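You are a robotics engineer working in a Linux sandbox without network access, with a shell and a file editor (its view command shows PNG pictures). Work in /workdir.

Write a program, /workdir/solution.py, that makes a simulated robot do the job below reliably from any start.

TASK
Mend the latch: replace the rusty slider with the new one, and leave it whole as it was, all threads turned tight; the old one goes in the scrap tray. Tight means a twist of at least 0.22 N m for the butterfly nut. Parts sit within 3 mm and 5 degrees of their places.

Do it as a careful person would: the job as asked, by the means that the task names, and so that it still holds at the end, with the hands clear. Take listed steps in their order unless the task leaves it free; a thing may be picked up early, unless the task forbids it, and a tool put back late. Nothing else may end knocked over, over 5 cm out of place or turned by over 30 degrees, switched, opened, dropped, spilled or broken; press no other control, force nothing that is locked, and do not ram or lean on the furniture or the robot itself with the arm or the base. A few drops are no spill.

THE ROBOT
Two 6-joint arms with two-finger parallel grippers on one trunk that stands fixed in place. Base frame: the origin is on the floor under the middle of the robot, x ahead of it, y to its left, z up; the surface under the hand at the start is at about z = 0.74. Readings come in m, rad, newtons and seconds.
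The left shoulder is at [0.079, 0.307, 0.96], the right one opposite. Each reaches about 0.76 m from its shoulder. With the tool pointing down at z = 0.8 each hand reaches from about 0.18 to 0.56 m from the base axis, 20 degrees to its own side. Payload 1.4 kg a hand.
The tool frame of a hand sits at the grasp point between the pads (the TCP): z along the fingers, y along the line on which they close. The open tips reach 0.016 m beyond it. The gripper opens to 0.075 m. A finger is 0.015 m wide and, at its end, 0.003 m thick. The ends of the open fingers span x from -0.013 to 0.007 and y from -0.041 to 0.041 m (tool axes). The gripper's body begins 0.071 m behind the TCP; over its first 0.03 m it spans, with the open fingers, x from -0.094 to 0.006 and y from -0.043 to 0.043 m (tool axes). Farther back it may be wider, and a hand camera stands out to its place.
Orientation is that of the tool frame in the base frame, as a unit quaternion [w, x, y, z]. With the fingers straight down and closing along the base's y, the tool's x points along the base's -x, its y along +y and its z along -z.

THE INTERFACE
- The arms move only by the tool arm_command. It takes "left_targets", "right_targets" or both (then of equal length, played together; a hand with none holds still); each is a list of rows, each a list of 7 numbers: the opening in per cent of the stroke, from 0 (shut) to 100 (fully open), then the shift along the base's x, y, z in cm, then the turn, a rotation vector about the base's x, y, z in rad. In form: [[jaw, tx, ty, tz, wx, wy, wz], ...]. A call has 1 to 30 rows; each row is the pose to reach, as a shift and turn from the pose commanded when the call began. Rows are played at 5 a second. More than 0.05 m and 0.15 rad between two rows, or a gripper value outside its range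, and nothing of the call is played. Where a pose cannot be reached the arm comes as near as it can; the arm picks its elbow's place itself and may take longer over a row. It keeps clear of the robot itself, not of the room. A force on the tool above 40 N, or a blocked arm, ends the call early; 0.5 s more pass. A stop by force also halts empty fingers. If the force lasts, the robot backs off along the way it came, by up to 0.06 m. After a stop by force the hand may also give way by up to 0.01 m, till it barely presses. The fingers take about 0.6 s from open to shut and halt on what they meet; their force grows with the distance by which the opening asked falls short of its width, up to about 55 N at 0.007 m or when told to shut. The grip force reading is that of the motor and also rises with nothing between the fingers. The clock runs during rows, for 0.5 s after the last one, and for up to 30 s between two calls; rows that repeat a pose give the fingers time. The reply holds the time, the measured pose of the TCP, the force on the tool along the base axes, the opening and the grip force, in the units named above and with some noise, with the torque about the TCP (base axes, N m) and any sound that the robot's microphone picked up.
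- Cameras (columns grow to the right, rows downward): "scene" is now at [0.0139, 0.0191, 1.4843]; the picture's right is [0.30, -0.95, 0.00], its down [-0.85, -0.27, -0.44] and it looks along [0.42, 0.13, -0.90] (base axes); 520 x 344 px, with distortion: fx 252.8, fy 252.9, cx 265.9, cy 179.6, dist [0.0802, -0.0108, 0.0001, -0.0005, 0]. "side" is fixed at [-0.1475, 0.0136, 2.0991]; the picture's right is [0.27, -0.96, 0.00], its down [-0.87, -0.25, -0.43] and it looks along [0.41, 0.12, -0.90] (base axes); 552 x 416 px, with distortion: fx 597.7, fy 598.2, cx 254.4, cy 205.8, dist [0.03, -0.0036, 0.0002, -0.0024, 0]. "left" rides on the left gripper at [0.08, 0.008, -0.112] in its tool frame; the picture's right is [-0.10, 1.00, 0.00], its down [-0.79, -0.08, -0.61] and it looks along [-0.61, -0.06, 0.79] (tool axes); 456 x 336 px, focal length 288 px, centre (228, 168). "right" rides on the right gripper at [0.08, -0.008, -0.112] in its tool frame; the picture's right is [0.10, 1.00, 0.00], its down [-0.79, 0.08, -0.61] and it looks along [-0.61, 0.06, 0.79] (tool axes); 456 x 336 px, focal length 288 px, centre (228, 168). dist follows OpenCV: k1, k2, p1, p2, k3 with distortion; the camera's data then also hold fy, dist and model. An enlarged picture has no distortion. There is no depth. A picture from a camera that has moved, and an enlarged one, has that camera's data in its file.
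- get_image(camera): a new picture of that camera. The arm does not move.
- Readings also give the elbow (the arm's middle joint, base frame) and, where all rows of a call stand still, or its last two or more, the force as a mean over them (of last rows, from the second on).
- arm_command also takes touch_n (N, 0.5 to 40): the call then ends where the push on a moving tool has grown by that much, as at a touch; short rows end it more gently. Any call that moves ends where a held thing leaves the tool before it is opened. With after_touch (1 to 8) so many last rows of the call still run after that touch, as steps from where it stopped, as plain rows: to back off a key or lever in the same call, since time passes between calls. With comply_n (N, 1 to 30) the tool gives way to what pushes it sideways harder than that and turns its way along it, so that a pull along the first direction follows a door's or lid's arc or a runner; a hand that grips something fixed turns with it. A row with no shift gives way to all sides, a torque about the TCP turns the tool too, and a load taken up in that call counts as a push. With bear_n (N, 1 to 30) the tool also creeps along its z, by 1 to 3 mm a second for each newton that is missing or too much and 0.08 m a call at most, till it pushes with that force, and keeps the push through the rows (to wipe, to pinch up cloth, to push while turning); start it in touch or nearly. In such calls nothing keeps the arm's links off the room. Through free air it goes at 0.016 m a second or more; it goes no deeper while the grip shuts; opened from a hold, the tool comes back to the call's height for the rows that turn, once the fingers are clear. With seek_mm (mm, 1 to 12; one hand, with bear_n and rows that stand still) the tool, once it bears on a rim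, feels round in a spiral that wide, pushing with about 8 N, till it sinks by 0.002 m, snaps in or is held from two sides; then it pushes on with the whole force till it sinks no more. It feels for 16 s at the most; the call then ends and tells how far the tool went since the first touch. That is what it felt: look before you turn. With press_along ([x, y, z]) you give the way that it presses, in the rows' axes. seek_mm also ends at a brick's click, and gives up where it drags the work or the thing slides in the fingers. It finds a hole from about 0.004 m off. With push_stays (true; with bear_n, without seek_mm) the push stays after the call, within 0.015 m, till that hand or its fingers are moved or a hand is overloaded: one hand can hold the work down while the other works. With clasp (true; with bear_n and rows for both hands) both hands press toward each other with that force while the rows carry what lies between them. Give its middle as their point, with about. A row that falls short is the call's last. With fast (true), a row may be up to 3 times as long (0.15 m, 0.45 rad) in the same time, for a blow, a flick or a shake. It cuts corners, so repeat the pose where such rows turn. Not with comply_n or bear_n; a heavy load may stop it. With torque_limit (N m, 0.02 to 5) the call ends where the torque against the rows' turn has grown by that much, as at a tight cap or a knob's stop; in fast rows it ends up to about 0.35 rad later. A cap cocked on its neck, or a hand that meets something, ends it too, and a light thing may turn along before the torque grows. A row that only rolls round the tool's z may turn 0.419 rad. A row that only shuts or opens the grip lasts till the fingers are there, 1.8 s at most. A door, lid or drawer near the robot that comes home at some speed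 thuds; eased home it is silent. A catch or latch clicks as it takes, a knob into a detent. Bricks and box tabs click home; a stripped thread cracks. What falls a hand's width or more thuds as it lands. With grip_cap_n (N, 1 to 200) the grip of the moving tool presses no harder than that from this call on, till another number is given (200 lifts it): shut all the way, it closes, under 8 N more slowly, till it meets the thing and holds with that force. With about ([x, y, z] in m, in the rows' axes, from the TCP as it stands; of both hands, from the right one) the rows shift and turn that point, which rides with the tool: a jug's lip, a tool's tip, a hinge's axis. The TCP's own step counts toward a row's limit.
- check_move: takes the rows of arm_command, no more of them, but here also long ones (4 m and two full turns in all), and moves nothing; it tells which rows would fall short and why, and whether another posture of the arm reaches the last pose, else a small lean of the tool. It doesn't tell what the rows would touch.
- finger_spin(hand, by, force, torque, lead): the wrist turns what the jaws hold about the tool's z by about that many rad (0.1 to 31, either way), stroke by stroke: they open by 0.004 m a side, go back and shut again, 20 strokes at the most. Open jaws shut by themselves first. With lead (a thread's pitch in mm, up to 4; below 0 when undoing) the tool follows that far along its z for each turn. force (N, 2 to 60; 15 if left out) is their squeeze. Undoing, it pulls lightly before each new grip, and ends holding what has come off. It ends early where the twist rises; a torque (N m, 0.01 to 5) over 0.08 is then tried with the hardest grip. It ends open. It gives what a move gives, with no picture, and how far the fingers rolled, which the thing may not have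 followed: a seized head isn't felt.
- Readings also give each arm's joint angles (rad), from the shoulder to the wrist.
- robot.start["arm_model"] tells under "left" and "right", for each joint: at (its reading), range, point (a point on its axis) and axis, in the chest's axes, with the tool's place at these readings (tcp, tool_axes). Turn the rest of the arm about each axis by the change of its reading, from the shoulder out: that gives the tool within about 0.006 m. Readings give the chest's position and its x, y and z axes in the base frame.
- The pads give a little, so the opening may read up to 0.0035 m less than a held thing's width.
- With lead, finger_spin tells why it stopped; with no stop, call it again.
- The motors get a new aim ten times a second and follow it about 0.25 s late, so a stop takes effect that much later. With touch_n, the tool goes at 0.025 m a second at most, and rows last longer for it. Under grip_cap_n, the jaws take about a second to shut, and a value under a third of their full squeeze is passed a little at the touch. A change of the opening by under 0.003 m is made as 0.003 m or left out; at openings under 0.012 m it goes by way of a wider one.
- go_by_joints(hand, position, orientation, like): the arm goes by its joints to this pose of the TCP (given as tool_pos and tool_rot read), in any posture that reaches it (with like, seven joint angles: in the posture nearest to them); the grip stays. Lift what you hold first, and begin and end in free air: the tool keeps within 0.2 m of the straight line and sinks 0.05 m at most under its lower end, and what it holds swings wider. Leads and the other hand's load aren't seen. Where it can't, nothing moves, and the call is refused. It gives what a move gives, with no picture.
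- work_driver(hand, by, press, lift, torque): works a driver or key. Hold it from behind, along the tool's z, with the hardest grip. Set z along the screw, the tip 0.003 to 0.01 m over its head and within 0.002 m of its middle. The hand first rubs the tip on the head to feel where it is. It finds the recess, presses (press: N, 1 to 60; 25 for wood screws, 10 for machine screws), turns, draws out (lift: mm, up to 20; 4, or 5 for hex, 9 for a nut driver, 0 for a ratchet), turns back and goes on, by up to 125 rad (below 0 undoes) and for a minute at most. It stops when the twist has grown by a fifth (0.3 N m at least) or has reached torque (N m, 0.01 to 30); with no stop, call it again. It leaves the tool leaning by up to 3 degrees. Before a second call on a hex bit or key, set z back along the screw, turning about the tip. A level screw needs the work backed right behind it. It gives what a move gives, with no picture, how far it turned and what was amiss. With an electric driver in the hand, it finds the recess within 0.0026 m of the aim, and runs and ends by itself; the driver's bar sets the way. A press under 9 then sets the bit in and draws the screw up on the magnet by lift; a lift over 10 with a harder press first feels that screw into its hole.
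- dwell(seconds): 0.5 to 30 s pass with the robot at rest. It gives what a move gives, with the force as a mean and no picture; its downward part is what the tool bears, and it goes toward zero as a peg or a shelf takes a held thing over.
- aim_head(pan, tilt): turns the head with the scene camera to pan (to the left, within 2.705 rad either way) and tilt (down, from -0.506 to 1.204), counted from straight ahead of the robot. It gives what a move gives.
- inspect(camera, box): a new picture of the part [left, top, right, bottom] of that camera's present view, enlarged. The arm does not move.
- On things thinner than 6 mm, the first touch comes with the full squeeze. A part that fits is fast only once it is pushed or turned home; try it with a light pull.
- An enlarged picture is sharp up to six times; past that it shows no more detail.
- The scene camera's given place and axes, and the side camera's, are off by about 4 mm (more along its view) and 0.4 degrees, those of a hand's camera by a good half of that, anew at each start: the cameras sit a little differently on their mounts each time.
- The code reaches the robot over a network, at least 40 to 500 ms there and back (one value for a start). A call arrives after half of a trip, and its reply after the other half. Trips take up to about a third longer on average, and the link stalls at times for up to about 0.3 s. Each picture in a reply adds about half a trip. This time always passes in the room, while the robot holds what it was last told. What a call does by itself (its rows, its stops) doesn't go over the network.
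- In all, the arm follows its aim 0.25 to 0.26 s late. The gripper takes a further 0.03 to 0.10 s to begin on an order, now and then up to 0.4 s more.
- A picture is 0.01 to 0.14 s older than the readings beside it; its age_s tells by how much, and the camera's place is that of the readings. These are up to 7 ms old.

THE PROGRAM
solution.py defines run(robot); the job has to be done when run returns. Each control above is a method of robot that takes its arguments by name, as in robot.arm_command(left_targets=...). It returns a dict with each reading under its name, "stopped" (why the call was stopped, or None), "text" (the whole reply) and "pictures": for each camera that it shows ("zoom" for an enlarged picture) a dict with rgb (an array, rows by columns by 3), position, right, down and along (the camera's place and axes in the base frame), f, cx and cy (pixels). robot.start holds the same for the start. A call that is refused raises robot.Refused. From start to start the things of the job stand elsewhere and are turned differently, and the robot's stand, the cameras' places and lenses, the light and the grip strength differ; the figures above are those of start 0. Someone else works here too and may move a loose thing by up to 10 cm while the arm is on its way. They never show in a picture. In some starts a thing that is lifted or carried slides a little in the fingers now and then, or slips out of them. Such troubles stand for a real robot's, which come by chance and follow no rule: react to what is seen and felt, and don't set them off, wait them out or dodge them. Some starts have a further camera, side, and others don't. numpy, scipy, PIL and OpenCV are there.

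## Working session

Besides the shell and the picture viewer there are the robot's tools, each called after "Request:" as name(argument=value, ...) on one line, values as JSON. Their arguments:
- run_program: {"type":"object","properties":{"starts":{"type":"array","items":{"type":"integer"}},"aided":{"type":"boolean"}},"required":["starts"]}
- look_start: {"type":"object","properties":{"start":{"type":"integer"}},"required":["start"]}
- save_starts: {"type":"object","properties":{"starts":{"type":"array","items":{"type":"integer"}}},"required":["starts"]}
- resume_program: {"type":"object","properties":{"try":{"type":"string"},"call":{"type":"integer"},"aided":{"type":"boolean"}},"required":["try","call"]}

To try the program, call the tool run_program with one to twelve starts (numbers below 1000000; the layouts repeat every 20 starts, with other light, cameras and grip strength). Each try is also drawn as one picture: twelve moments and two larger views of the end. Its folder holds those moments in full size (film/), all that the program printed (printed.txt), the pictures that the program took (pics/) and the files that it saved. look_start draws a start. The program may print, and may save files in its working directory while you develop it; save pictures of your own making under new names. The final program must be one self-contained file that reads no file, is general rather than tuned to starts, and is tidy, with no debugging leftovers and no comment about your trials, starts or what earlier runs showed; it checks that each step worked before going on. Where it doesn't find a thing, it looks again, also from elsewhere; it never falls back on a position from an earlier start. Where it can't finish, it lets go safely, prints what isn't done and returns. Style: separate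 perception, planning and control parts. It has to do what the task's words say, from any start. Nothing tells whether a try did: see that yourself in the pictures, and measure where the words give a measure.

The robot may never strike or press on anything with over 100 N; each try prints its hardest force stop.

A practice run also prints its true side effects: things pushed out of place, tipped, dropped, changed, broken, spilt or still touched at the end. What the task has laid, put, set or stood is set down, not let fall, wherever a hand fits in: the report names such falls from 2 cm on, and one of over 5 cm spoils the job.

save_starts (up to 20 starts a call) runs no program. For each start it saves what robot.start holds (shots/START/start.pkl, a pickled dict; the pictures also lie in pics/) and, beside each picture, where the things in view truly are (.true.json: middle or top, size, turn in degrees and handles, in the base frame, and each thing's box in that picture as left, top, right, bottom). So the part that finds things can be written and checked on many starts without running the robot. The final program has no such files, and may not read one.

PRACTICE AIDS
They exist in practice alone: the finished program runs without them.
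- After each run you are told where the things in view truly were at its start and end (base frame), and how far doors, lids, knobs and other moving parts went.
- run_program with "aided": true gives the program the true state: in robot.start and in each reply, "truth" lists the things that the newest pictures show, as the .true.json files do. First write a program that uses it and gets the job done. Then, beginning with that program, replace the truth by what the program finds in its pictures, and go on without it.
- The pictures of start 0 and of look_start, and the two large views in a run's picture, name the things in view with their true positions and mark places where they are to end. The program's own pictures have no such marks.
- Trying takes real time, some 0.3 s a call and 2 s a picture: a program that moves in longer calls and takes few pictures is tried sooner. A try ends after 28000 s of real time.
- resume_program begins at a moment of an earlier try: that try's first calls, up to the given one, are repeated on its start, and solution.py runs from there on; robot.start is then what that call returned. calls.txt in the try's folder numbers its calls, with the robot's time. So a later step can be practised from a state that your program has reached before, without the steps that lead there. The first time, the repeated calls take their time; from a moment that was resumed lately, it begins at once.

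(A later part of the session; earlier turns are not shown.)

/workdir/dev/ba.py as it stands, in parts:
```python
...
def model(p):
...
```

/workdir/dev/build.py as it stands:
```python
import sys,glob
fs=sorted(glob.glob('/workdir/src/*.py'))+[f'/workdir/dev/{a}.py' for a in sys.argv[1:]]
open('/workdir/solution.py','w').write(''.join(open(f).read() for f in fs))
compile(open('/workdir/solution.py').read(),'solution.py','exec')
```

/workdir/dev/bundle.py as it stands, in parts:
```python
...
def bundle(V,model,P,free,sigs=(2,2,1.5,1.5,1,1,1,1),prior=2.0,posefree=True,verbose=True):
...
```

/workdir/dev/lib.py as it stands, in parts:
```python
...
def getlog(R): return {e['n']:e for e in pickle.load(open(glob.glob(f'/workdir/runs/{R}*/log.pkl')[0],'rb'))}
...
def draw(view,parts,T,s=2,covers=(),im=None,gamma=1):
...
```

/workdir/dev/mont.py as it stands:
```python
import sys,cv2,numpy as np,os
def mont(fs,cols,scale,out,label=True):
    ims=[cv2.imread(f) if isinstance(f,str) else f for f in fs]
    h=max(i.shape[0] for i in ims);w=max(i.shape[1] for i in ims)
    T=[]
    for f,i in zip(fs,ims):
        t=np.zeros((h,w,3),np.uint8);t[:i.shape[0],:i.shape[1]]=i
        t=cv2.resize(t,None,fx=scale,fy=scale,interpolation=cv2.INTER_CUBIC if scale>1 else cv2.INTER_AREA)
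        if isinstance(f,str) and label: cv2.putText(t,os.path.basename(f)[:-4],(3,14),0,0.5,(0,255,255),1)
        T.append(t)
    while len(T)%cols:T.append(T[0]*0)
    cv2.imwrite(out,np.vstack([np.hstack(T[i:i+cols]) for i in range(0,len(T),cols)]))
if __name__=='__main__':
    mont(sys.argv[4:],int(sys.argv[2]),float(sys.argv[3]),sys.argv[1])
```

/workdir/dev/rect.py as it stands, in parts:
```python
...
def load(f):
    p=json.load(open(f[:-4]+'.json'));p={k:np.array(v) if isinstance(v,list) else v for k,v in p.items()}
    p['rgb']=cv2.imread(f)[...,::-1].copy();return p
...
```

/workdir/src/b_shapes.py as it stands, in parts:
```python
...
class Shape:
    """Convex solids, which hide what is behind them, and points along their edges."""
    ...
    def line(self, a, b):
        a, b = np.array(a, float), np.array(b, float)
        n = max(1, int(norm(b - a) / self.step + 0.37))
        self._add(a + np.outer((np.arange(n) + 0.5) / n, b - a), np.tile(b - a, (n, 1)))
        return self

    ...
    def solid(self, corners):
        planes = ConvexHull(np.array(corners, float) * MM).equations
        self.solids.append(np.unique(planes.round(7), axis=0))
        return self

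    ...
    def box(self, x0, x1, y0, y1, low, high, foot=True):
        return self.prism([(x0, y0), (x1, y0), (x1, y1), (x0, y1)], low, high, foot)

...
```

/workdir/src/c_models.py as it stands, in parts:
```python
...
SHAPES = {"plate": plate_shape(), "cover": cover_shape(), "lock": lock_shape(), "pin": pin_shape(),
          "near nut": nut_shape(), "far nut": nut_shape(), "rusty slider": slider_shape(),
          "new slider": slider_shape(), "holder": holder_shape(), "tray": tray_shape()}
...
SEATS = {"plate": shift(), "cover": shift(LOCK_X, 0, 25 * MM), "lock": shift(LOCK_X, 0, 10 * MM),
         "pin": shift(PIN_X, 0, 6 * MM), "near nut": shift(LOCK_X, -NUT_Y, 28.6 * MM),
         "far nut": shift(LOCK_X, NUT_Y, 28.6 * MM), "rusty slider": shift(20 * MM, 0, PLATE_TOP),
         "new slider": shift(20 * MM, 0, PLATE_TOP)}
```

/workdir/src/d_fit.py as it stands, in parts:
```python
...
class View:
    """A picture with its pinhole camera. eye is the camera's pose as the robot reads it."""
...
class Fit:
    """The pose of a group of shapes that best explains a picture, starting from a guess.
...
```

```bash
cd /workdir; grep -v "^right_\|^chest\|^head" runs/017_start7/printed.txt | head -32 | cut -c1-260;  grep -v "^right_\|^chest\|^head" runs/017_start12/printed.txt | head -32 | cut -c1-260
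```

```text
calib 0.7764045216084446 [ 1.5  1.8 -4.2] [-0. -0.  0.]
4 fix q 0.56 n 2085 err [ 0.5 -1.1  2.5] [ 0.2 -3.   2.2] doubt [3.3 3.4 3.5] hand [ 40.5 -50.3 104.8] [ 2.4 -2.6 91.9]
8 fix q 0.57 n 1761 err [ 0.8 -0.9  1.5] [ 0.4 -3.2  2.2] doubt [2.1 2.3 2.8] hand [ 39.8 -52.4  62. ] [ 0.3  0.4 89.8]
12 shut at [ 39.1 -52.   38.1] [ 0.3  0.3 89.7] lag [ 0.2 -1.3  0.4] F [ 0.8 -0.8  0. ] w 36.9 59.2
   !! 14 finger_spin ['fingers rolled: 0.122', 'strokes: 1', 'stopped: the grip shut on nothing']
time: 71.0
left_tool_pos: [0.3199, 0.2173, 0.8033]
left_tool_rot: [-0.034, 0.461, 0.887, -0.022]
left_ft_force: [-2.4, 0.2, 0.9]
left_mean force: [-1.65, 0.35, 0.5]
left_ft_torque: [0.03, 0.0, 0.01]
left_width: 0.0
left_gripper_force: 0.1
left_joint angles: [0.375, 0.431, 0.0, 2.061, 0.723, 1.534, -0.586]
left_elbow: [0.1811, 0.2519, 1.2001]
fingers rolled: 0.122
strokes: 1
stopped: the grip shut on nothing
[('latch plate', [0.376, 0.26, 0.759], -88.0, [0.74, 0.778]), ('butterfly nut', [0.326, 0.218, 0.78], -96.0, [0.769, 0.791]), ('butterfly nut', [0.43, 0.222, 0.78], -88.0, [0.769, 0.791])]
[('latch plate', [0.376, 0.26, 0.759], -88.0, [0.74, 0.778]), ('butterfly nut', [0.326, 0.218, 0.78], -96.0, [0.769, 0.791]), ('butterfly nut', [0.43, 0.222, 0.78], -88.0, [0.769, 0.791])]
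21 fix q 0.62 n 1005 err [ 0.5 -2.6  1.9] [ 0.5 -3.1  1.9] doubt [3.1 2.4 4.1] hand [45.8 54.1 99.2] [ 0.6 -1.1 88.7]
24 fix q 0.65 n 1093 err [ 0.5 -1.1  1.4] [ 0.6 -3.   2.1] doubt [1.3 1.2 2.8] hand [39.2 52.8 62.7] [-0.  -0.3 90.3]
26 shut at [40.1 52.2 38.2] [-0.3 -0.1 89.9] lag [-0.   0.2  0.3] F [-1.2  0.5  0.2] w 36.9 59.0
28 far nut -100 turned -64 lag -35 Mz 0.15 w 36.9 jlag [  3.7  -1.4   0.4   1.4   4.7 -31.3] tau [ 1.2 -1.1  0.6  0.6 -1.6 -1.7]
29 far nut -200 turned -156 lag -43 Mz 0.21 w 36.9 jlag [  4.5  -0.3  -1.3   3.2   4.1 -38.4] tau [ 1.2 -5.4 -9.7 -6.  -0.9 -2.2]
30 far nut -300 turned -251 lag -48 Mz 0.29 w 36.9 jlag [  4.8  -2.8   2.6   0.9   3.8 -43.6] tau [-0.3  1.1 -2.4 -2.6 -0.1 -3.4]
31 far nut -400 turned -342 lag -57 Mz 0.32 w 36.9 jlag [  5.6  -3.5   3.8   1.5   3.5 -51.6] tau [-3.3 -4.4 -4.3 -1.3  0.9 -4.1]
32 far nut -500 turned -428 lag -72 Mz 0.41 w 36.9 jlag [  6.8  -8.1  11.3  -4.4   3.4 -64.9] tau [-0.2  0.4 -2.2 -1.6 -0.4 -4.8]
33 far nut -600 turned -520 lag -79 Mz 0.56 w 36.9 jlag [  7.4 -11.1  16.1  -5.3   3.1 -71.7] tau [ 1.4  8.1 14.9  9.7 -0.1 -5.6]
[('latch plate', [0.376, 0.26, 0.759], -88.0, [0.74, 0.778]), ('butterfly nut', [0.326, 0.218, 0.78], -96.0, [0.769, 0.791]), ('butterfly nut', [0.43, 0.222, 0.78], -118.0, [0.769, 0.791])]
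35 far nut -700 turned -606 lag -94 Mz 0.67 w 36.9 jlag [  9.8 -12.3  18.   -5.5   7.  -83.7] tau [ 0.9  2.8  6.3  5.5 -1.2 -7.2]
36 far nut -800 turned -697 lag -103 Mz 0.73 w 36.9 jlag [ 10.6 -10.9  15.5   0.1   7.4 -91.8] tau [ 1.9  2.4  5.5  5.6  1.  -7.6]
calib 0.7757179927762197 [-2.3 -1.   0.7] [ 0. -0. -0.]
4 fix q 0.55 n 2144 err [0.  0.3 3.7] [-0.6  0.7  2.8] doubt [3.4 3.2 3.2] hand [ 35.7 -49.3 106.4] [-0.5 -0.3 92.7]
8 fix q 0.56 n 1809 err [ 0.4 -0.1  2.8] [-0.7  0.8  2.7] doubt [1.8 2.1 2.7] hand [ 40.  -51.5  62.6] [ 0.1 -0.2 89.7]
11 shut at [ 40.5 -52.   39.2] [ 0.  -0.1 89.7] lag [ 0.1  0.  -0.3] F [ 0.8 -0.2  0.9] w 36.7 57.5
   !! 13 finger_spin ['fingers rolled: 0.244', 'strokes: 2', 'stopped: the twist at the wrist rose to the torque asked for']
time: 64.3
left_tool_pos: [0.3097, 0.2673, 0.7879]
left_tool_rot: [0.011, 0.127, 0.992, 0.001]
left_ft_force: [-0.3, 0.5, 0.7]
left_mean force: [0.08, 0.12, -0.16]
left_ft_torque: [-0.01, 0.02, 0.02]
left_width: 0.0749
left_gripper_force: 0.1
left_joint angles: [0.15, 0.354, 0.0, 2.243, 0.522, 1.574, -0.105]
left_elbow: [0.17, 0.2829, 1.2081]
fingers rolled: 0.244
strokes: 2
stopped: the twist at the wrist rose to the torque asked for
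[('latch plate', [0.352, 0.314, 0.759], -85.0, [0.74, 0.778]), ('butterfly nut', [0.303, 0.269, 0.78], -101.0, [0.769, 0.791]), ('butterfly nut', [0.407, 0.278, 0.78], -85.0, [0.769, 0.791])]
[('latch plate', [0.352, 0.314, 0.759], -85.0, [0.74, 0.778]), ('butterfly nut', [0.303, 0.269, 0.78], -101.0, [0.769, 0.791]), ('butterfly nut', [0.407, 0.278, 0.78], -85.0, [0.769, 0.791])]
20 fix q 0.62 n 1001 err [ 0.8 -1.4  3.2] [-0.8  0.6  2.4] doubt [3.1 2.4 3.9] hand [42.  51.5 99.4] [ 0.6 -1.4 89.2]
23 fix q 0.65 n 1029 err [ 0.6 -0.8  2.5] [-0.6  0.7  2.6] doubt [1.4 1.2 2.9] hand [38.6 52.5 62. ] [ 0.1 -0.1 90.1]
26 shut at [41.  52.9 38.8] [ 0.  -0.6 90.2] lag [-0.6  0.9 -0.1] F [ 0.7 -1.1  0. ] w 36.7 57.2
28 far nut -100 turned -72 lag -31 Mz 0.17 w 36.7 jlag [  2.    3.1  -2.8   3.9   7.  -29.4] tau [ -0.7  -7.5 -12.4  -6.4  -0.1  -1.9]
29 far nut -200 turned -160 lag -43 Mz 0.23 w 36.7 jlag [  2.3   1.8  -0.5   3.    5.6 -40.9] tau [ -2.3  -6.6 -13.2  -7.7   0.6  -2.9]
30 far nut -300 turned -252 lag -51 Mz 0.31 w 36.7 jlag [  3.3   1.7  -0.7   5.6   6.4 -47.8] tau [ 0.   2.8  2.4  0.8 -0.5 -3.4]
31 far nut -400 turned -347 lag -56 Mz 0.38 w 36.7 jlag [  4.4  -2.7   7.   -1.4   8.9 -51.9] tau [ 0.5  1.6 -1.  -1.2 -0.6 -4.3]
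32 far nut -500 turned -435 lag -69 Mz 0.45 w 36.7 jlag [  5.6  -5.7  12.7  -5.8   9.4 -63.2] tau [-0.6  0.3  2.6  3.   0.3 -5. ]
33 far nut -600 turned -522 lag -81 Mz 0.55 w 36.7 jlag [  5.7  -9.9  20.2 -10.7   7.7 -75.3] tau [-4.1  4.1  9.8  7.3  2.8 -6.2]
[('latch plate', [0.352, 0.314, 0.759], -85.0, [0.74, 0.778]), ('butterfly nut', [0.303, 0.269, 0.78], -101.0, [0.769, 0.791]), ('butterfly nut', [0.407, 0.278, 0.78], -114.0, [0.769, 0.791])]
35 far nut -700 turned -616 lag -88 Mz 0.66 w 36.7 jlag [  6.   -9.4  20.4  -9.1   8.5 -81.9] tau [ 2.5  4.2  7.5  4.4  0.6 -6.7]
36 far nut -800 turned -704 lag -99 Mz 0.81 w 36.7 jlag [  8.1  -6.3  17.   -3.   12.2 -91.2] tau [ 5.  11.6 15.4  6.7  0.6 -7.6]
```

```bash
cd /workdir
mkdir -p old && cp -r src old/ && cp dev/x*.py dev/lib.py old/ && cat > src/a_geometry.py <<'E'
import itertools

import cv2
import numpy as np
from scipy.spatial import ConvexHull
from scipy.spatial.transform import Rotation

MM = 0.001
DEG = np.pi / 180
UP = np.array([0.0, 0.0, 1.0])
TABLE = 0.74


class Trouble(Exception):
    """A step did not work."""


# ======================================================================================
# Geometry: poses are 4 x 4 matrices, in metres
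# ======================================================================================

def pose(position=(0, 0, 0), turn=(0, 0, 0)):
    """Pose from a position and a rotation vector or matrix."""
    T = np.eye(4)
    turn = np.asarray(turn, float)
    T[:3, :3] = turn if turn.ndim == 2 else cv2.Rodrigues(turn)[0]
    T[:3, 3] = position
    return T


def frame(position, axes):
    """Pose from a position and three roughly square axes."""
    return pose(position, Rotation.from_matrix(np.array(axes, float).T).as_matrix())


def shift(x=0.0, y=0.0, z=0.0):
    return pose((x, y, z))


def roll(angle):
    return pose(turn=(angle, 0, 0))


def pitch(angle):
    return pose(turn=(0, angle, 0))


def spin(angle):
    return pose(turn=(0, 0, angle))


def inv(T):
    return pose(-T[:3, :3].T @ T[:3, 3], T[:3, :3].T)


def apply(T, points):
    return np.asarray(points, float) @ T[:3, :3].T + T[:3, 3]


def rotvec(T):
    return Rotation.from_matrix(T[:3, :3]).as_rotvec()


def yaw_of(T):
    """The turn about the vertical that is left when a pose is set upright by the shortest way."""
    return np.arctan2(T[1, 0] - T[0, 1], T[0, 0] + T[1, 1])


def tilt_of(T):
    return np.arccos(np.clip(T[..., 2, 2], -1, 1))


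def wrap(angle, period=2 * np.pi):
    return (angle + period / 2) % period - period / 2


def norm(v):
    return float(np.linalg.norm(v))


def unit(v):
    return v / np.maximum(np.linalg.norm(v, axis=-1, keepdims=True), 1e-12)


def gap(A, B):
    """The shift and the turn (6 numbers, outer axes) that take pose A to pose B."""
    return np.r_[B[:3, 3] - A[:3, 3], rotvec(B[:3, :3] @ A[:3, :3].T)]


def nudged(T, step):
    """Pose T shifted and turned about its own origin by step (6 numbers, outer axes)."""
    return pose(T[:3, 3] + step[:3], pose(turn=step[3:])[:3, :3] @ T[:3, :3])
E
cat > src/m_chain.py <<'E'


# ======================================================================================
# Planning 1: the reach of an arm
# ======================================================================================

# The hand's frame lies between the finger ends: z up the fingers, y along their closing line.
TOOL_TO_HAND = pose((0, 0, 16 * MM), np.diag([-1.0, 1.0, -1.0]))


class Chain:
    """An arm: a swivel, three hinges in one upright plane, and a wrist that rolls and twists.

    Points in that plane are complex numbers: outward + 1j * height."""

    JOINTS = [0, 1, 3, 4, 5, 6]

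    def __init__(self, model, chest):
        points = apply(chest, np.array(model["point"])[self.JOINTS])
        axes = unit(np.array(model["axis"])[self.JOINTS] @ chest[:3, :3].T)
        hand = chest @ frame(model["tcp"], model["tool_axes"]) @ TOOL_TO_HAND
        wrist = points[5] + axes[5] * (axes[5] @ (points[4] - points[5]))
        self.base = points[0] * (1, 1, 0)
        self.wrist = apply(inv(hand), wrist)
        out = unit((wrist - self.base) * (1, 1, 0))
        self.shoulder, elbow, knuckle, wrist = (np.array([*points[1:4], wrist]) - self.base) @ (out + 1j * UP)
        self.upper, self.fore = abs(elbow - self.shoulder), abs(knuckle - elbow)
        self.knuckle = (knuckle - wrist) * np.exp(1j * np.arctan2(out @ hand[:3, 2], hand[2, 2]))
        angles, _, own_axes = self.posture(hand)
        travel = (np.array(model["range"]) - np.array(model["at"])[:, None])[self.JOINTS]
        self.limits = angles[:, None] + np.sort(travel * np.sign((axes * own_axes).sum(1))[:, None])

    def posture(self, T):
        """The six joints' angles, places and axes for one hand pose or an array of them."""
        x, y, z, at = np.moveaxis(T[..., :3, :], -1, 0)
        wrist = T[..., :3, :3] @ self.wrist + at
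        out = unit((wrist - self.base) * (1, 1, 0))
        side, plane = np.cross(UP, out), out + 1j * UP
        nod = np.arctan2((out * z).sum(-1), z[..., 2])
        knuckle = ((wrist - self.base) * plane).sum(-1) + self.knuckle * np.exp(-1j * nod)
        span = knuckle - self.shoulder
        bend = np.arccos(np.clip((abs(span) ** 2 - self.upper ** 2 - self.fore ** 2) / (2 * self.upper * self.fore), -1, 1))
        lift = np.angle(span) + np.angle(self.upper + self.fore * np.exp(1j * bend))
        angles = [np.arctan2(out[..., 1], out[..., 0]), -lift, bend, nod + lift - bend,
                  -np.arcsin((side * z).sum(-1).clip(-1, 1)), np.arctan2((side * x).sum(-1), (side * y).sum(-1))]

        def spatial(flat):
            return (np.conj(flat)[..., None] * plane).real
        hinges = [self.base + spatial(p) for p in
                  (0j, self.shoulder, self.shoulder + self.upper * np.exp(1j * lift), knuckle)]
        axes = [spatial(1j), side, side, side, spatial(np.exp(-1j * nod)), z]
        return np.stack(angles, -1), np.stack([*hinges, wrist, wrist], -2), np.stack(axes, -2)

    def jacobian(self, T):
        _, places, axes = self.posture(T)
        return np.c_[np.cross(axes, T[:3, 3] - places), axes].T

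    def room(self, T):
        """How far (rad) the joints stay from their ends and from a straight elbow; below 0: out of reach."""
        angles = self.posture(T)[0]
        to_ends = np.minimum(angles - self.limits[:, 0], self.limits[:, 1] - angles).min(-1)
        return np.minimum(to_ends, (angles[..., 2] - 0.25) / 2)

    def bearing(self, T):
        return np.arctan2(T[1, 3] - self.base[1], T[0, 3] - self.base[0])

    def between(self, A, B, pace, swing=False):
        """Hand poses from A to B, straight or swinging round the swivel; the wrist never passes its ends."""
        def numbers(T):
            bearing, heading = self.bearing(T), yaw_of(T)
            place = (bearing, norm((T[:3, 3] - self.base)[:2]), T[2, 3]) if swing else T[:3, 3]
            return np.r_[place, bearing + wrap(heading - bearing), rotvec(spin(-heading) @ T)]

        def hand(n):
            place = self.base + (n[1] * np.cos(n[0]), n[1] * np.sin(n[0]), n[2]) if swing else n[:3]
            return shift(*place) @ spin(n[3]) @ pose(turn=n[4:])
        a, b = numbers(A), numbers(B)
        length = norm((b - a)[:3] * (max(a[1], b[1]) if swing else 1, 1, 1))
        count = int(max(length / pace, norm((b - a)[3:]) / min(0.12, 15 * pace))) + 1
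        return [hand(n) for n in np.linspace(a, b, count + 1)[1:]]

    @property
    def parked(self):
        """A hand pose beside the robot, out of the other arm's way and of the head's sight."""
        return shift(*self.base) @ spin(np.sign(self.base[1]) * 80 * DEG) @ shift(0.22, 0, TABLE + 0.25)
E
rm src/g_arm.py; cat > src/r_arm.py <<'E'


# ======================================================================================
# Control 1: one arm
# ======================================================================================

class Arm:
    """Moves a hand to true poses, though its joints are soft, stick, and are read with an error."""

    STROKE = 75 * MM
    STIFFNESS = np.array([80, 80, 80, 11, 11, 10])
    WIGGLES = np.array([7, 16, 19, 13, 12, 9]) * 1e-3 * np.array(list(itertools.product((1, -1), repeat=6)))[:32]

    def __init__(self, robot, side):
        self.robot, self.side = robot, side
        start = robot.start
        self.chain = Chain(start["arm_model"][side], frame(start["chest position"], start["chest axes"]))
        self.note(start)
        self.command = self.read
        self.jaw = self.width
        self.error = np.zeros(6)  # from where the motors read the hand to where it truly is
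        self.trim = np.zeros(6)  # from where the unloaded hand comes to rest to its command
        self.efforts = []  # forces (base axes) that the hand is to exert, each with its point (hand's frame)
        self.sounds = ""

    def note(self, reply):
        def value(name):
            return np.array(reply[f"{self.side}_{name}"], float)
        turn = Rotation.from_quat(np.roll(value("tool_rot"), -1)).as_matrix()
        self.read = pose(value("tool_pos"), turn) @ TOOL_TO_HAND
        self.width, self.force, self.torque = float(value("width")), value("ft_force"), value("ft_torque")

    @property
    def pose(self):
        """Where the hand truly is, as far as is known."""
        return nudged(self.read, self.error)

    def correct(self, true_pose):
        self.error = gap(self.read, true_pose)

    def command_for(self, target):
        """The command under which the hand rests at a true pose while it exerts its efforts."""
        aim = nudged(target, -self.error)
        wrench = sum((np.r_[force, np.cross(target[:3, :3] @ point, force)] for force, point in self.efforts), np.zeros(6))
        jacobian = self.chain.jacobian(aim)
        return nudged(aim, self.trim + jacobian @ (jacobian.T @ wrench / self.STIFFNESS))

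    def play(self, commands):
        self.sounds = ""
        for first in range(0, len(commands), 25):
            rows, chunk = [], commands[first:first + 25]
            for command in chunk:
                step = gap(self.command @ inv(TOOL_TO_HAND), command @ inv(TOOL_TO_HAND))
                rows.append(np.r_[np.clip(100 * self.jaw / self.STROKE, 0, 100), 100 * step[:3], step[3:]].tolist())
            try:
                reply = self.robot.arm_command(**{f"{self.side}_targets": rows})
            except self.robot.Refused as refusal:
                raise Trouble(f"a move of the {self.side} arm was refused: {refusal}") from refusal
            self.note(reply)
            self.command = chunk[-1]
            self.sounds += "".join(line for line in reply["text"].splitlines() if line.startswith("heard"))
            if reply["stopped"] or "out of reach" in reply["text"]:
                self.command = self.read
                raise Trouble(f"the {self.side} arm stopped: {reply['stopped'] or 'out of reach'}")

    def move(self, target, pace=20 * MM, swing=False):
        """A plain move; it ends some millimetres off."""
        self.play(self.chain.between(self.command, self.command_for(target), pace, swing))

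    def glide(self, *targets, pace=3 * MM):
        """An exact move: a wiggle, which leaves the finger ends nearly still, frees the joints from their friction."""
        commands = [self.command]
        for target in targets:
            commands += self.chain.between(commands[-1], self.command_for(target), pace)
        wiggles = self.WIGGLES @ self.chain.jacobian(commands[-1]).T
        wiggle = wiggles[np.linalg.norm(wiggles[:, :3], axis=1).argmin()]
        wiggle = wiggle * min(1, 0.027 / norm(wiggle[3:]))
        fading = [*np.linspace(2.6, 0.8, 11), 0]
        sizes = [1.8] * len(commands[1:]) + fading
        commands = commands[1:] + commands[-1:] * len(fading)
        self.play([nudged(command, wiggle * size * (-1) ** i) for i, (command, size) in enumerate(zip(commands, sizes))])

    def settle(self, target, within=0.8 * MM, pace=3 * MM):
        """Bring the hand, in free air, to a target, and learn the trim on the way."""
        for attempt in range(4):
            self.glide(target, pace=pace)
            miss = gap(self.pose, target)
            self.trim += miss * (0.8 if norm(miss[:3]) > 2.5 * MM else 0.5)
            if norm(miss[:3]) < within * (1 + attempt / 3):
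                break

    def set_jaw(self, width):
        self.jaw = width
        self.play([self.command] * 3)
E
cat > dev/x_base.py <<'E'

import pickle,time
np.set_printoptions(precision=1,suppress=True,linewidth=200)
def fmt(T): return f'{T[:3,3]*1000} {rotvec(T)/DEG}'
class Spy:
    def __init__(s,r): s.r=r; s.start=r.start; s.Refused=r.Refused; s.n=0; s.last=r.start; s.log=[]; s.truth={t['name']:t for t in r.start.get('truth',[])}; s.t=0
    def __getattr__(s,k):
        def f(**kw):
            s.n+=1; s.last=x=getattr(s.r,k)(**kw); s.t=x.get('time',s.t)
            ex=[l for l in x['text'].split('\n') if not l.startswith(('time','left_','right_','chest','head','left joints','right joints','taken','stops so far')) and 'times; it has' not in l]
            if ex: print('   !!',s.n,k,ex)
            for p in (x.get('pictures') or {}).values():
                s.log.append(dict(n=s.n,pic=p,kw=kw,truth=x.get('truth'))); s.truth.update({t['name']:t for t in x.get('truth') or []})
            return x
        return f
    def save(s): pickle.dump(s.log,open('log.pkl','wb'))
E
cat > dev/x9.py <<'E'
def run(robot):
    robot=Spy(robot); A=[Arm(robot,s) for s in('left','right')]
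    for a in A: a.move(a.chain.parked,.035,True)
    robot.aim_head(pan=.35,tilt=1.05)
    p=robot.get_image(camera='scene')['pictures']['scene']; v=View(p)
    def zoom(P,r):
        c=apply(inv(v.eye),P); u,w=cv2.projectPoints(c[None],np.zeros(3),np.zeros(3),v.lens,v.dist)[0].ravel(); h=r*v.f/c[2]
        b=[int(max(0,u-h*1.5)),int(max(0,w-h)),int(min(v.width,u+h*1.5)),int(min(v.height,w+h))]
        robot.inspect(camera='scene',box=b)
    for x in (.28,.56):
        for y in (-.18,.2,.58): zoom((x,y,.74),.2)
    for n,r in (('latch plate',.14),('lock holder',.1),('slider',.12),('scrap tray',.15),('latch leaflet',.22),('radio leaflet',.22)):
        if n in robot.truth: zoom(robot.truth[n]['centre'],r); robot.log[-1]['of']=n
    robot.save()
E
python3 dev/build.py x_base x9
```

```text
(no output)
```

Request:
run_program(starts=[20,26,30], aided=true)

```text
start 20: the program ran to its end; ended at 13 s after 16 calls; force stops 0; side effects: none; picture: runs/018_start20/film.png
truly, at the start (base frame, m): latch plate middle [0.374, 0.243, 0.759], turned -103.0 degrees; slider middle [0.419, -0.013, 0.757], turned 32.0 degrees; latch cover middle [0.365, 0.204, 0.775], turned -103.0 degrees; stop pin middle [0.38, 0.27, 0.765], turned -103.0 degrees; butterfly nut middle [0.314, 0.216, 0.78], turned -103.0 degrees; butterfly nut middle [0.416, 0.192, 0.78], turned -103.0 degrees; cylinder lock middle [0.365, 0.204, 0.776], turned -103.0 degrees; rusty slider middle [0.369, 0.224, 0.775], turned -103.0 degrees; scrap top [0.405, -0.169, 0.744], turned -93.0 degrees; scrap tray middle [0.405, -0.169, 0.752], turned -93.0 degrees; lock holder middle [0.44, 0.53, 0.76], turned -90.0 degrees; latch leaflet middle [0.618, 0.461, 0.873], turned -91.0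 degrees; radio leaflet middle [0.659, -0.04, 0.873], turned 90.0 degrees
truly, at the end (base frame, m): latch plate middle [0.374, 0.243, 0.759], turned -103.0 degrees; slider middle [0.419, -0.013, 0.757], turned 32.0 degrees; latch cover middle [0.365, 0.204, 0.775], turned -103.0 degrees; stop pin middle [0.38, 0.27, 0.765], turned -103.0 degrees; butterfly nut middle [0.314, 0.216, 0.78], turned -103.0 degrees; butterfly nut middle [0.416, 0.192, 0.78], turned -103.0 degrees; cylinder lock middle [0.365, 0.204, 0.776], turned -103.0 degrees; rusty slider middle [0.369, 0.224, 0.775], turned -103.0 degrees; scrap top [0.405, -0.169, 0.744], turned -93.0 degrees; lock holder middle [0.44, 0.53, 0.76], turned -90.0 degrees

start 26: the program ran to its end; ended at 14 s after 14 calls; force stops 0; side effects: none; picture: runs/018_start26/film.png
truly, at the start (base frame, m): latch plate middle [0.468, 0.21, 0.759], turned -101.0 degrees; slider middle [0.522, -0.048, 0.757], turned 25.0 degrees; latch cover middle [0.461, 0.171, 0.775], turned -101.0 degrees; stop pin middle [0.474, 0.238, 0.765], turned -101.0 degrees; butterfly nut middle [0.41, 0.181, 0.78], turned -101.0 degrees; butterfly nut middle [0.512, 0.161, 0.78], turned -101.0 degrees; cylinder lock middle [0.461, 0.171, 0.776], turned -101.0 degrees; rusty slider middle [0.465, 0.19, 0.775], turned -101.0 degrees; scrap top [0.492, -0.224, 0.744], turned -95.0 degrees; scrap tray middle [0.492, -0.224, 0.752], turned -95.0 degrees; lock holder middle [0.54, 0.48, 0.76], turned -90.0 degrees
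truly, at the end (base frame, m): latch plate middle [0.468, 0.21, 0.759], turned -101.0 degrees; slider middle [0.522, -0.048, 0.757], turned 25.0 degrees; latch cover middle [0.461, 0.171, 0.775], turned -101.0 degrees; stop pin middle [0.474, 0.238, 0.765], turned -101.0 degrees; butterfly nut middle [0.41, 0.181, 0.78], turned -101.0 degrees; butterfly nut middle [0.512, 0.161, 0.78], turned -101.0 degrees; cylinder lock middle [0.461, 0.171, 0.776], turned -101.0 degrees; rusty slider middle [0.465, 0.19, 0.775], turned -101.0 degrees; scrap top [0.492, -0.224, 0.744], turned -95.0 degrees

start 30: the program ran to its end; ended at 12 s after 17 calls; force stops 0; side effects: none; picture: runs/018_start30/film.png
truly, at the start (base frame, m): latch plate middle [0.286, 0.288, 0.759], turned -106.0 degrees; slider middle [0.288, 0.045, 0.757], turned -22.0 degrees; latch cover middle [0.275, 0.249, 0.775], turned -106.0 degrees; stop pin middle [0.293, 0.315, 0.765], turned -106.0 degrees; butterfly nut middle [0.225, 0.263, 0.78], turned -106.0 degrees; butterfly nut middle [0.325, 0.235, 0.78], turned -106.0 degrees; cylinder lock middle [0.275, 0.249, 0.776], turned -106.0 degrees; rusty slider middle [0.28, 0.268, 0.775], turned -106.0 degrees; scrap top [0.295, -0.141, 0.744], turned -77.0 degrees; scrap tray middle [0.295, -0.141, 0.752], turned -77.0 degrees; lock holder middle [0.34, 0.58, 0.76], turned -90.0 degrees; latch leaflet middle [0.541, 0.47, 0.873], turned -90.0 degrees; radio leaflet middle [0.559, 0.01, 0.873], turned 90.0 degrees
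truly, at the end (base frame, m): latch plate middle [0.286, 0.288, 0.759], turned -106.0 degrees; slider middle [0.288, 0.045, 0.757], turned -22.0 degrees; latch cover middle [0.275, 0.249, 0.775], turned -106.0 degrees; stop pin middle [0.293, 0.315, 0.765], turned -106.0 degrees; butterfly nut middle [0.225, 0.263, 0.78], turned -106.0 degrees; butterfly nut middle [0.325, 0.235, 0.78], turned -106.0 degrees; cylinder lock middle [0.275, 0.249, 0.776], turned -106.0 degrees; rusty slider middle [0.28, 0.268, 0.775], turned -106.0 degrees; scrap top [0.295, -0.141, 0.744], turned -77.0 degrees; lock holder middle [0.34, 0.58, 0.76], turned -90.0 degrees
```

```bash
cd /workdir; ls runs/018_start30/pics; cat runs/018_start30/pics/005_zoom.json; cd dev; python3 mont.py ../v/a.png 4 .9 ../runs/018_start30/pics/0{04,05,06,07,08,09,10,12,13,14,15,16}*.png
```

```text
000_left.json
000_left.png
000_right.json
000_right.png
000_scene.json
000_scene.png
000_side.json
000_side.png
006_scene.json
006_scene.png
007_zoom.json
007_zoom.png
008_zoom.json
008_zoom.png
009_zoom.json
009_zoom.png
010_zoom.json
010_zoom.png
011_zoom.json
011_zoom.png
012_zoom.json
012_zoom.png
013_zoom.json
013_zoom.png
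014_zoom.json
014_zoom.png
015_zoom.json
015_zoom.png
016_zoom.json
016_zoom.png
017_zoom.json
017_zoom.png
018_zoom.json
018_zoom.pngcat: runs/018_start30/pics/005_zoom.json: No such file or directory
[ WARN:0@0.012] global loadsave.cpp:275 findDecoder imread_('../runs/018_start30/pics/004*.png'): can't open/read file: check file path/integrity
[ WARN:0@0.012] global loadsave.cpp:275 findDecoder imread_('../runs/018_start30/pics/005*.png'): can't open/read file: check file path/integrity
Traceback (most recent call last):
  File "/workdir/dev/mont.py", line 14, in <module>
    mont(sys.argv[4:],int(sys.argv[2]),float(sys.argv[3]),sys.argv[1])
    ~~~~^^^^^^^^^^^^^^^^^^^^^^^^^^^^^^^^^^^^^^^^^^^^^^^^^^^^^^^^^^^^^^
  File "/workdir/dev/mont.py", line 4, in mont
    h=max(i.shape[0] for i in ims);w=max(i.shape[1] for i in ims)
  File "/workdir/dev/mont.py", line 4, in <genexpr>
    h=max(i.shape[0] for i in ims);w=max(i.shape[1] for i in ims)
          ^^^^^^^
AttributeError: 'NoneType' object has no attribute 'shape'
```

View /workdir/v/a.png

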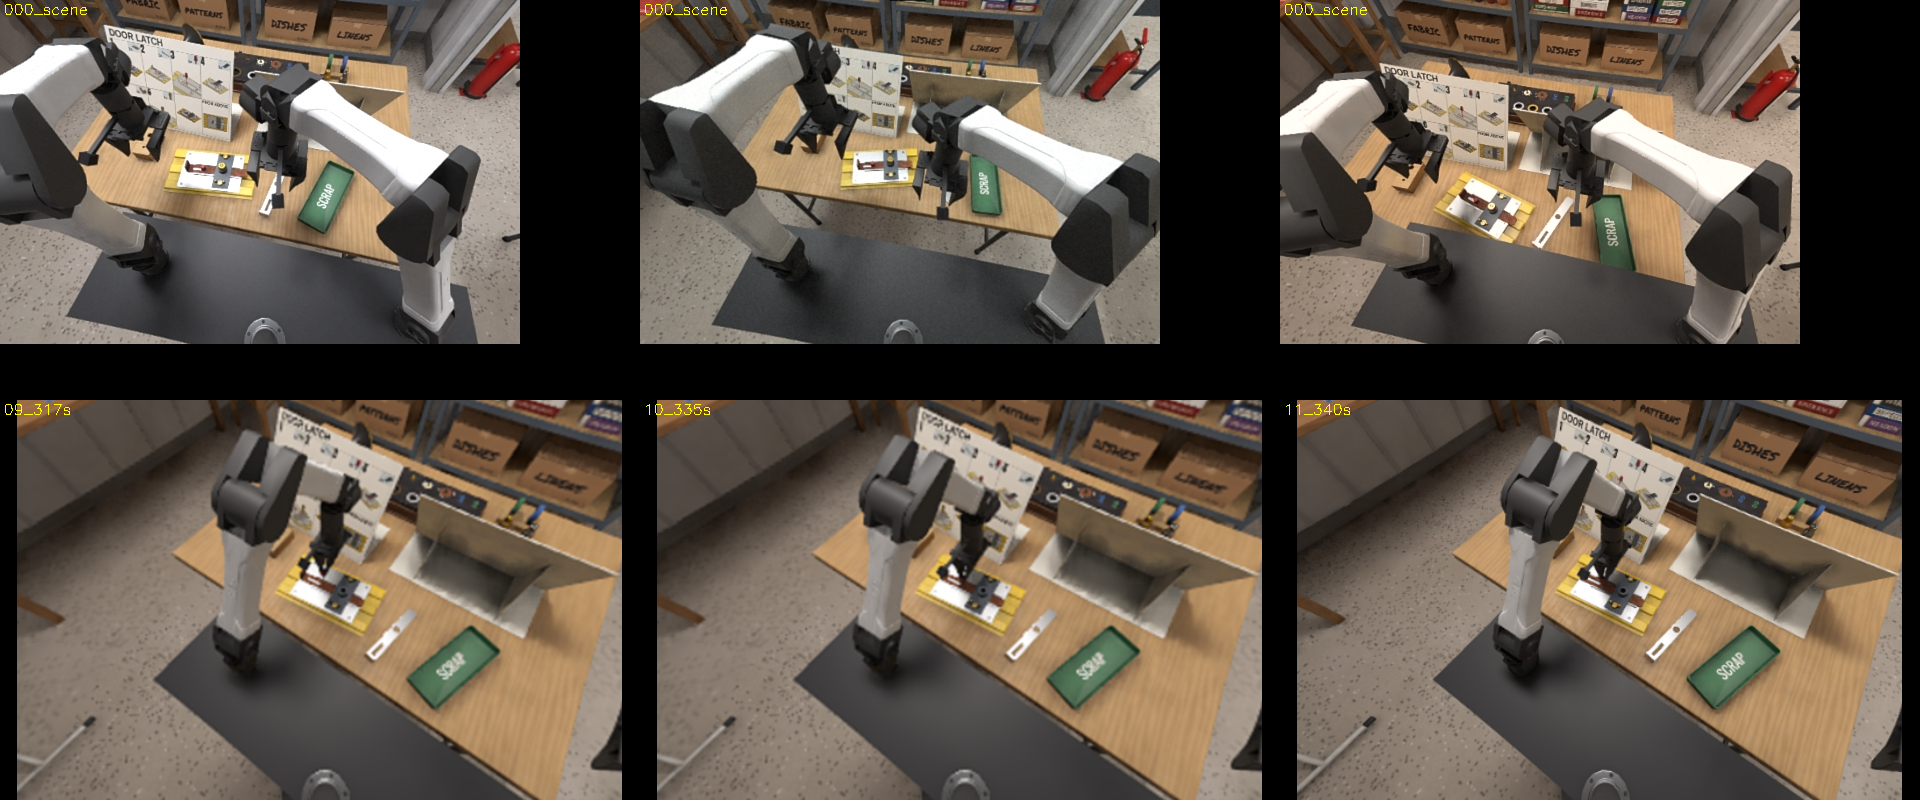

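```bash
cd /workdir && cat runs/018_start30/pics/007_zoom.json; cat runs/018_start30/calls.txt | head -7; cd dev; python3 mont.py ../v/a.png 4 .85 ../runs/018_start30/pics/0{06,07,08,09,10,11,12,14,15,16,17,18}*.png
```

```text
{"position": [0.0168, 0.023, 1.4882], "right": [0.3442, -0.9389, 0.0], "down": [-0.8152, -0.2989, -0.496], "along": [0.4657, 0.1707, -0.8683], "f": 654.8, "cx": 18.9, "cy": -15.3, "age_s": 0.065}1 3.0 s arm_command
2 8.6 s arm_command
3 9.3 s arm_command
4 10.5 s aim_head
5 10.7 s get_image
6 10.9 s inspect
7 11.0 s inspect
```

View /workdir/v/a.png

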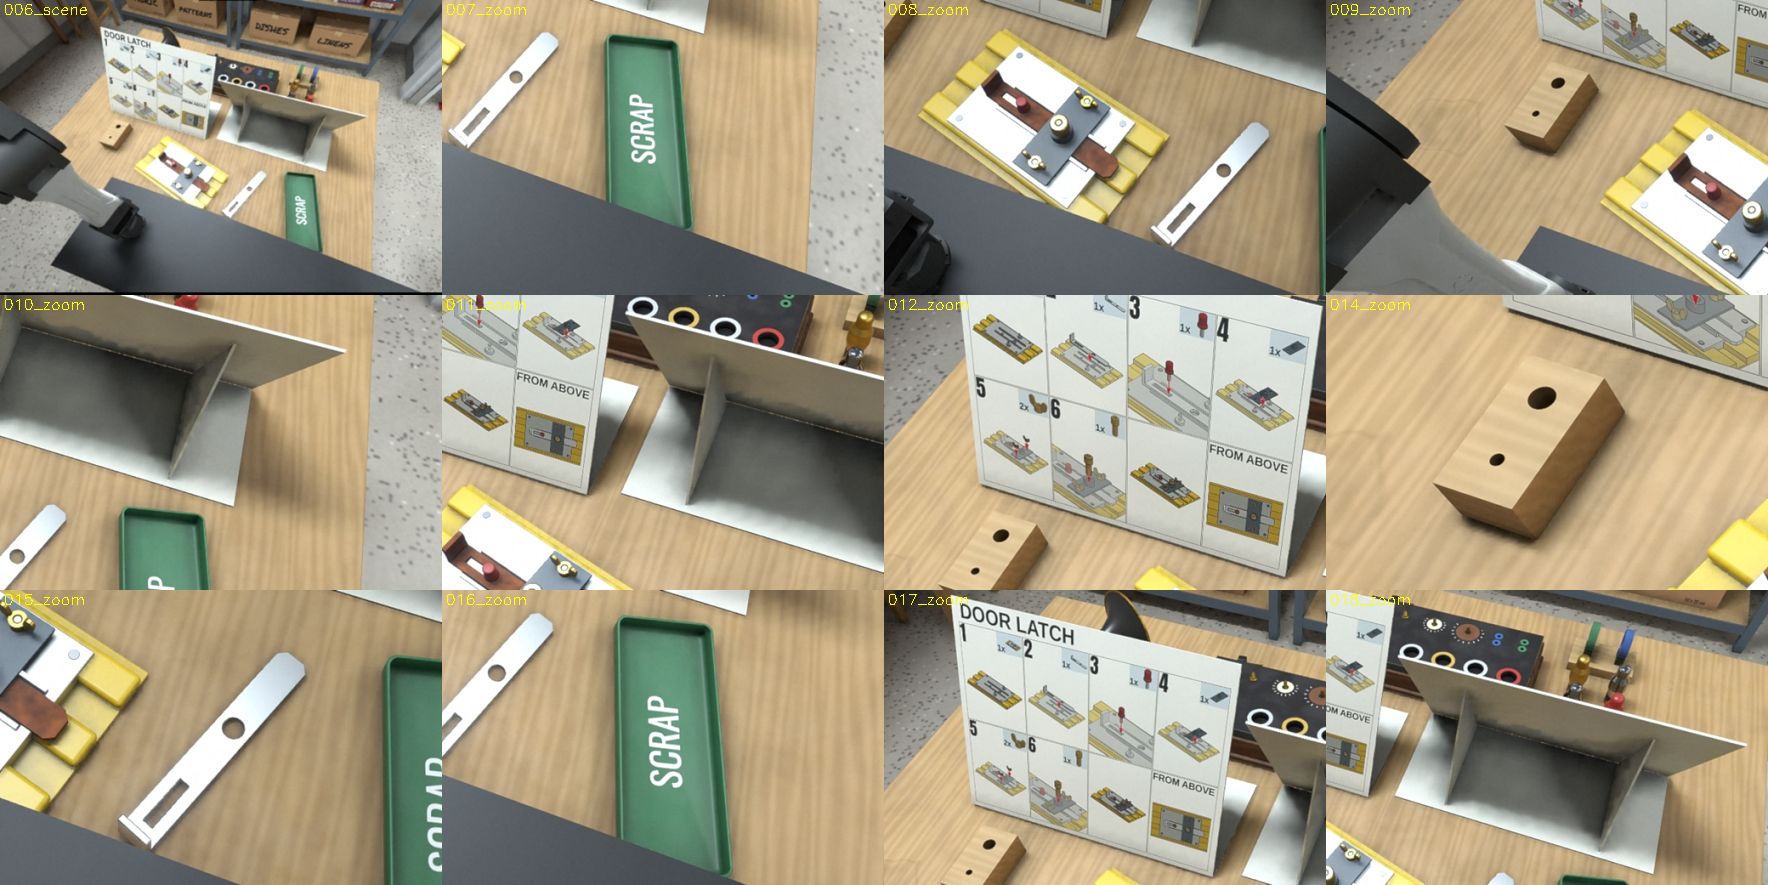

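```bash
cd /workdir/dev && cat > t.py <<'E'
from bundle import *
def lm(p):
    g=type('P',(),p);s=Shape(6.).box(g.x0,g.x1,-g.w,g.w,0,g.h,foot=False)
    prof=[(g.x0+1,g.h),(g.xt,g.zt),(g.xt+g.t,g.zt-2),(g.x0+1+g.t,g.h)]
    s.solid([(x,y,z) for x,z in prof for y in(-g.w,g.w)])
    for x,z in prof[1:]: s.line((x,-g.w,z),(x,g.w,z))
    for y in(-g.w,g.w): s.line((prof[0][0],y,prof[0][1]),(prof[1][0],y,prof[1][1]));s.line((prof[2][0],y,prof[2][1]),(prof[3][0],y,prof[3][1]))
    for y in(-g.gy,g.gy):
        top=(g.x0+g.t+(g.xt-g.x0)*g.gz/g.zt,y,g.gz);s.line((g.gx,y,g.h),top)
        s.solid([(a,b+d,c) for a,b,c in ((g.gx,y,g.h),top,(g.x0+5,y,g.h)) for d in(-1,1)])
    return s
P0=dict(x0=-96,x1=96,w=210,h=2,xt=35,zt=265,t=4,gy=128,gx=92,gz=200)
V=[];Gs=[];VT=[]
for R in('018_start30','018_start20'):
    L=getlog(R)
    for e in L.values():
        if 'of' not in e: continue
        t=[t for q in L.values() for t in q['truth'] if t['name']==e['of']]
        if not t: t=[t for t in json.load(open(f'../shots/{int(R[-2:])%20}/pics/000_scene.true.json'))['things'] if t['name']==e['of']]
        t=t[0];G=pose((*t['centre'][:2],.74),(0,0,(t['yaw']+90*(e['of']!='latch plate'))*DEG));v=View(e['pic'])
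        if e['of']=='latch plate':
            f=Fit(v,v.eye,[(SHAPES[n],SEATS[n]) for n in SEATS if n!='new slider'],G,[.006]*3+[.01]*3);eye=G@inv(f.pose)@v.eye;print(f.quality,gap(v.eye,eye)*1000)
        if 'leaflet' in e['of']: V.append([v,inv(eye)@G])
        if 'tray' in e['of']: VT.append([v,inv(eye)@G])
P=bundle(V,lm,P0,['x0','x1','w','xt','gy','gx','gz'],sigs=(8,6,4,4,3,2,2,1.5,1.5,1,1),prior=10,posefree=False)
ims=[draw(v,[(lm(P),np.eye(4))],T,1.3) for v,T in V]
def tm(p):
    g=type('P',(),p);s=Shape(3.)
    for side in(-1,1):
        for i in(0,g.t):
            s.line((-112,(g.y-i)*side,25),(112,(g.y-i)*side,25));s.line(((g.x-i)*side,-38,25),((g.x-i)*side,38,25))
    return s
Q=bundle(VT,tm,dict(x=125,y=50,t=3),['x','y','t'],posefree=False)
ims+=[draw(v,[(tm(Q),np.eye(4))],T,1.3) for v,T in VT]
mont(ims,3,1,'../v/a.png')
E
python3 t.py
```

```text
0.5701754963043645 [  5.5   0.9   2.2  -4.4   8.4 -14.3]
0.60115171653234 [ 0.9 -1.5  4.8  2.3  1.7  0.4]
q [0.3 0.4 0.6 0.5]
x0=-97.78(0.08), x1=95.15(0.09), w=210.65(0.05), xt=55.61(0.07), gy=125.84(0.23), gx=89.08(1.49), gz=211.10(1.63)
q [0.5 0.7]
x=125.73(0.07), y=51.12(0.03), t=2.93(0.05)
```

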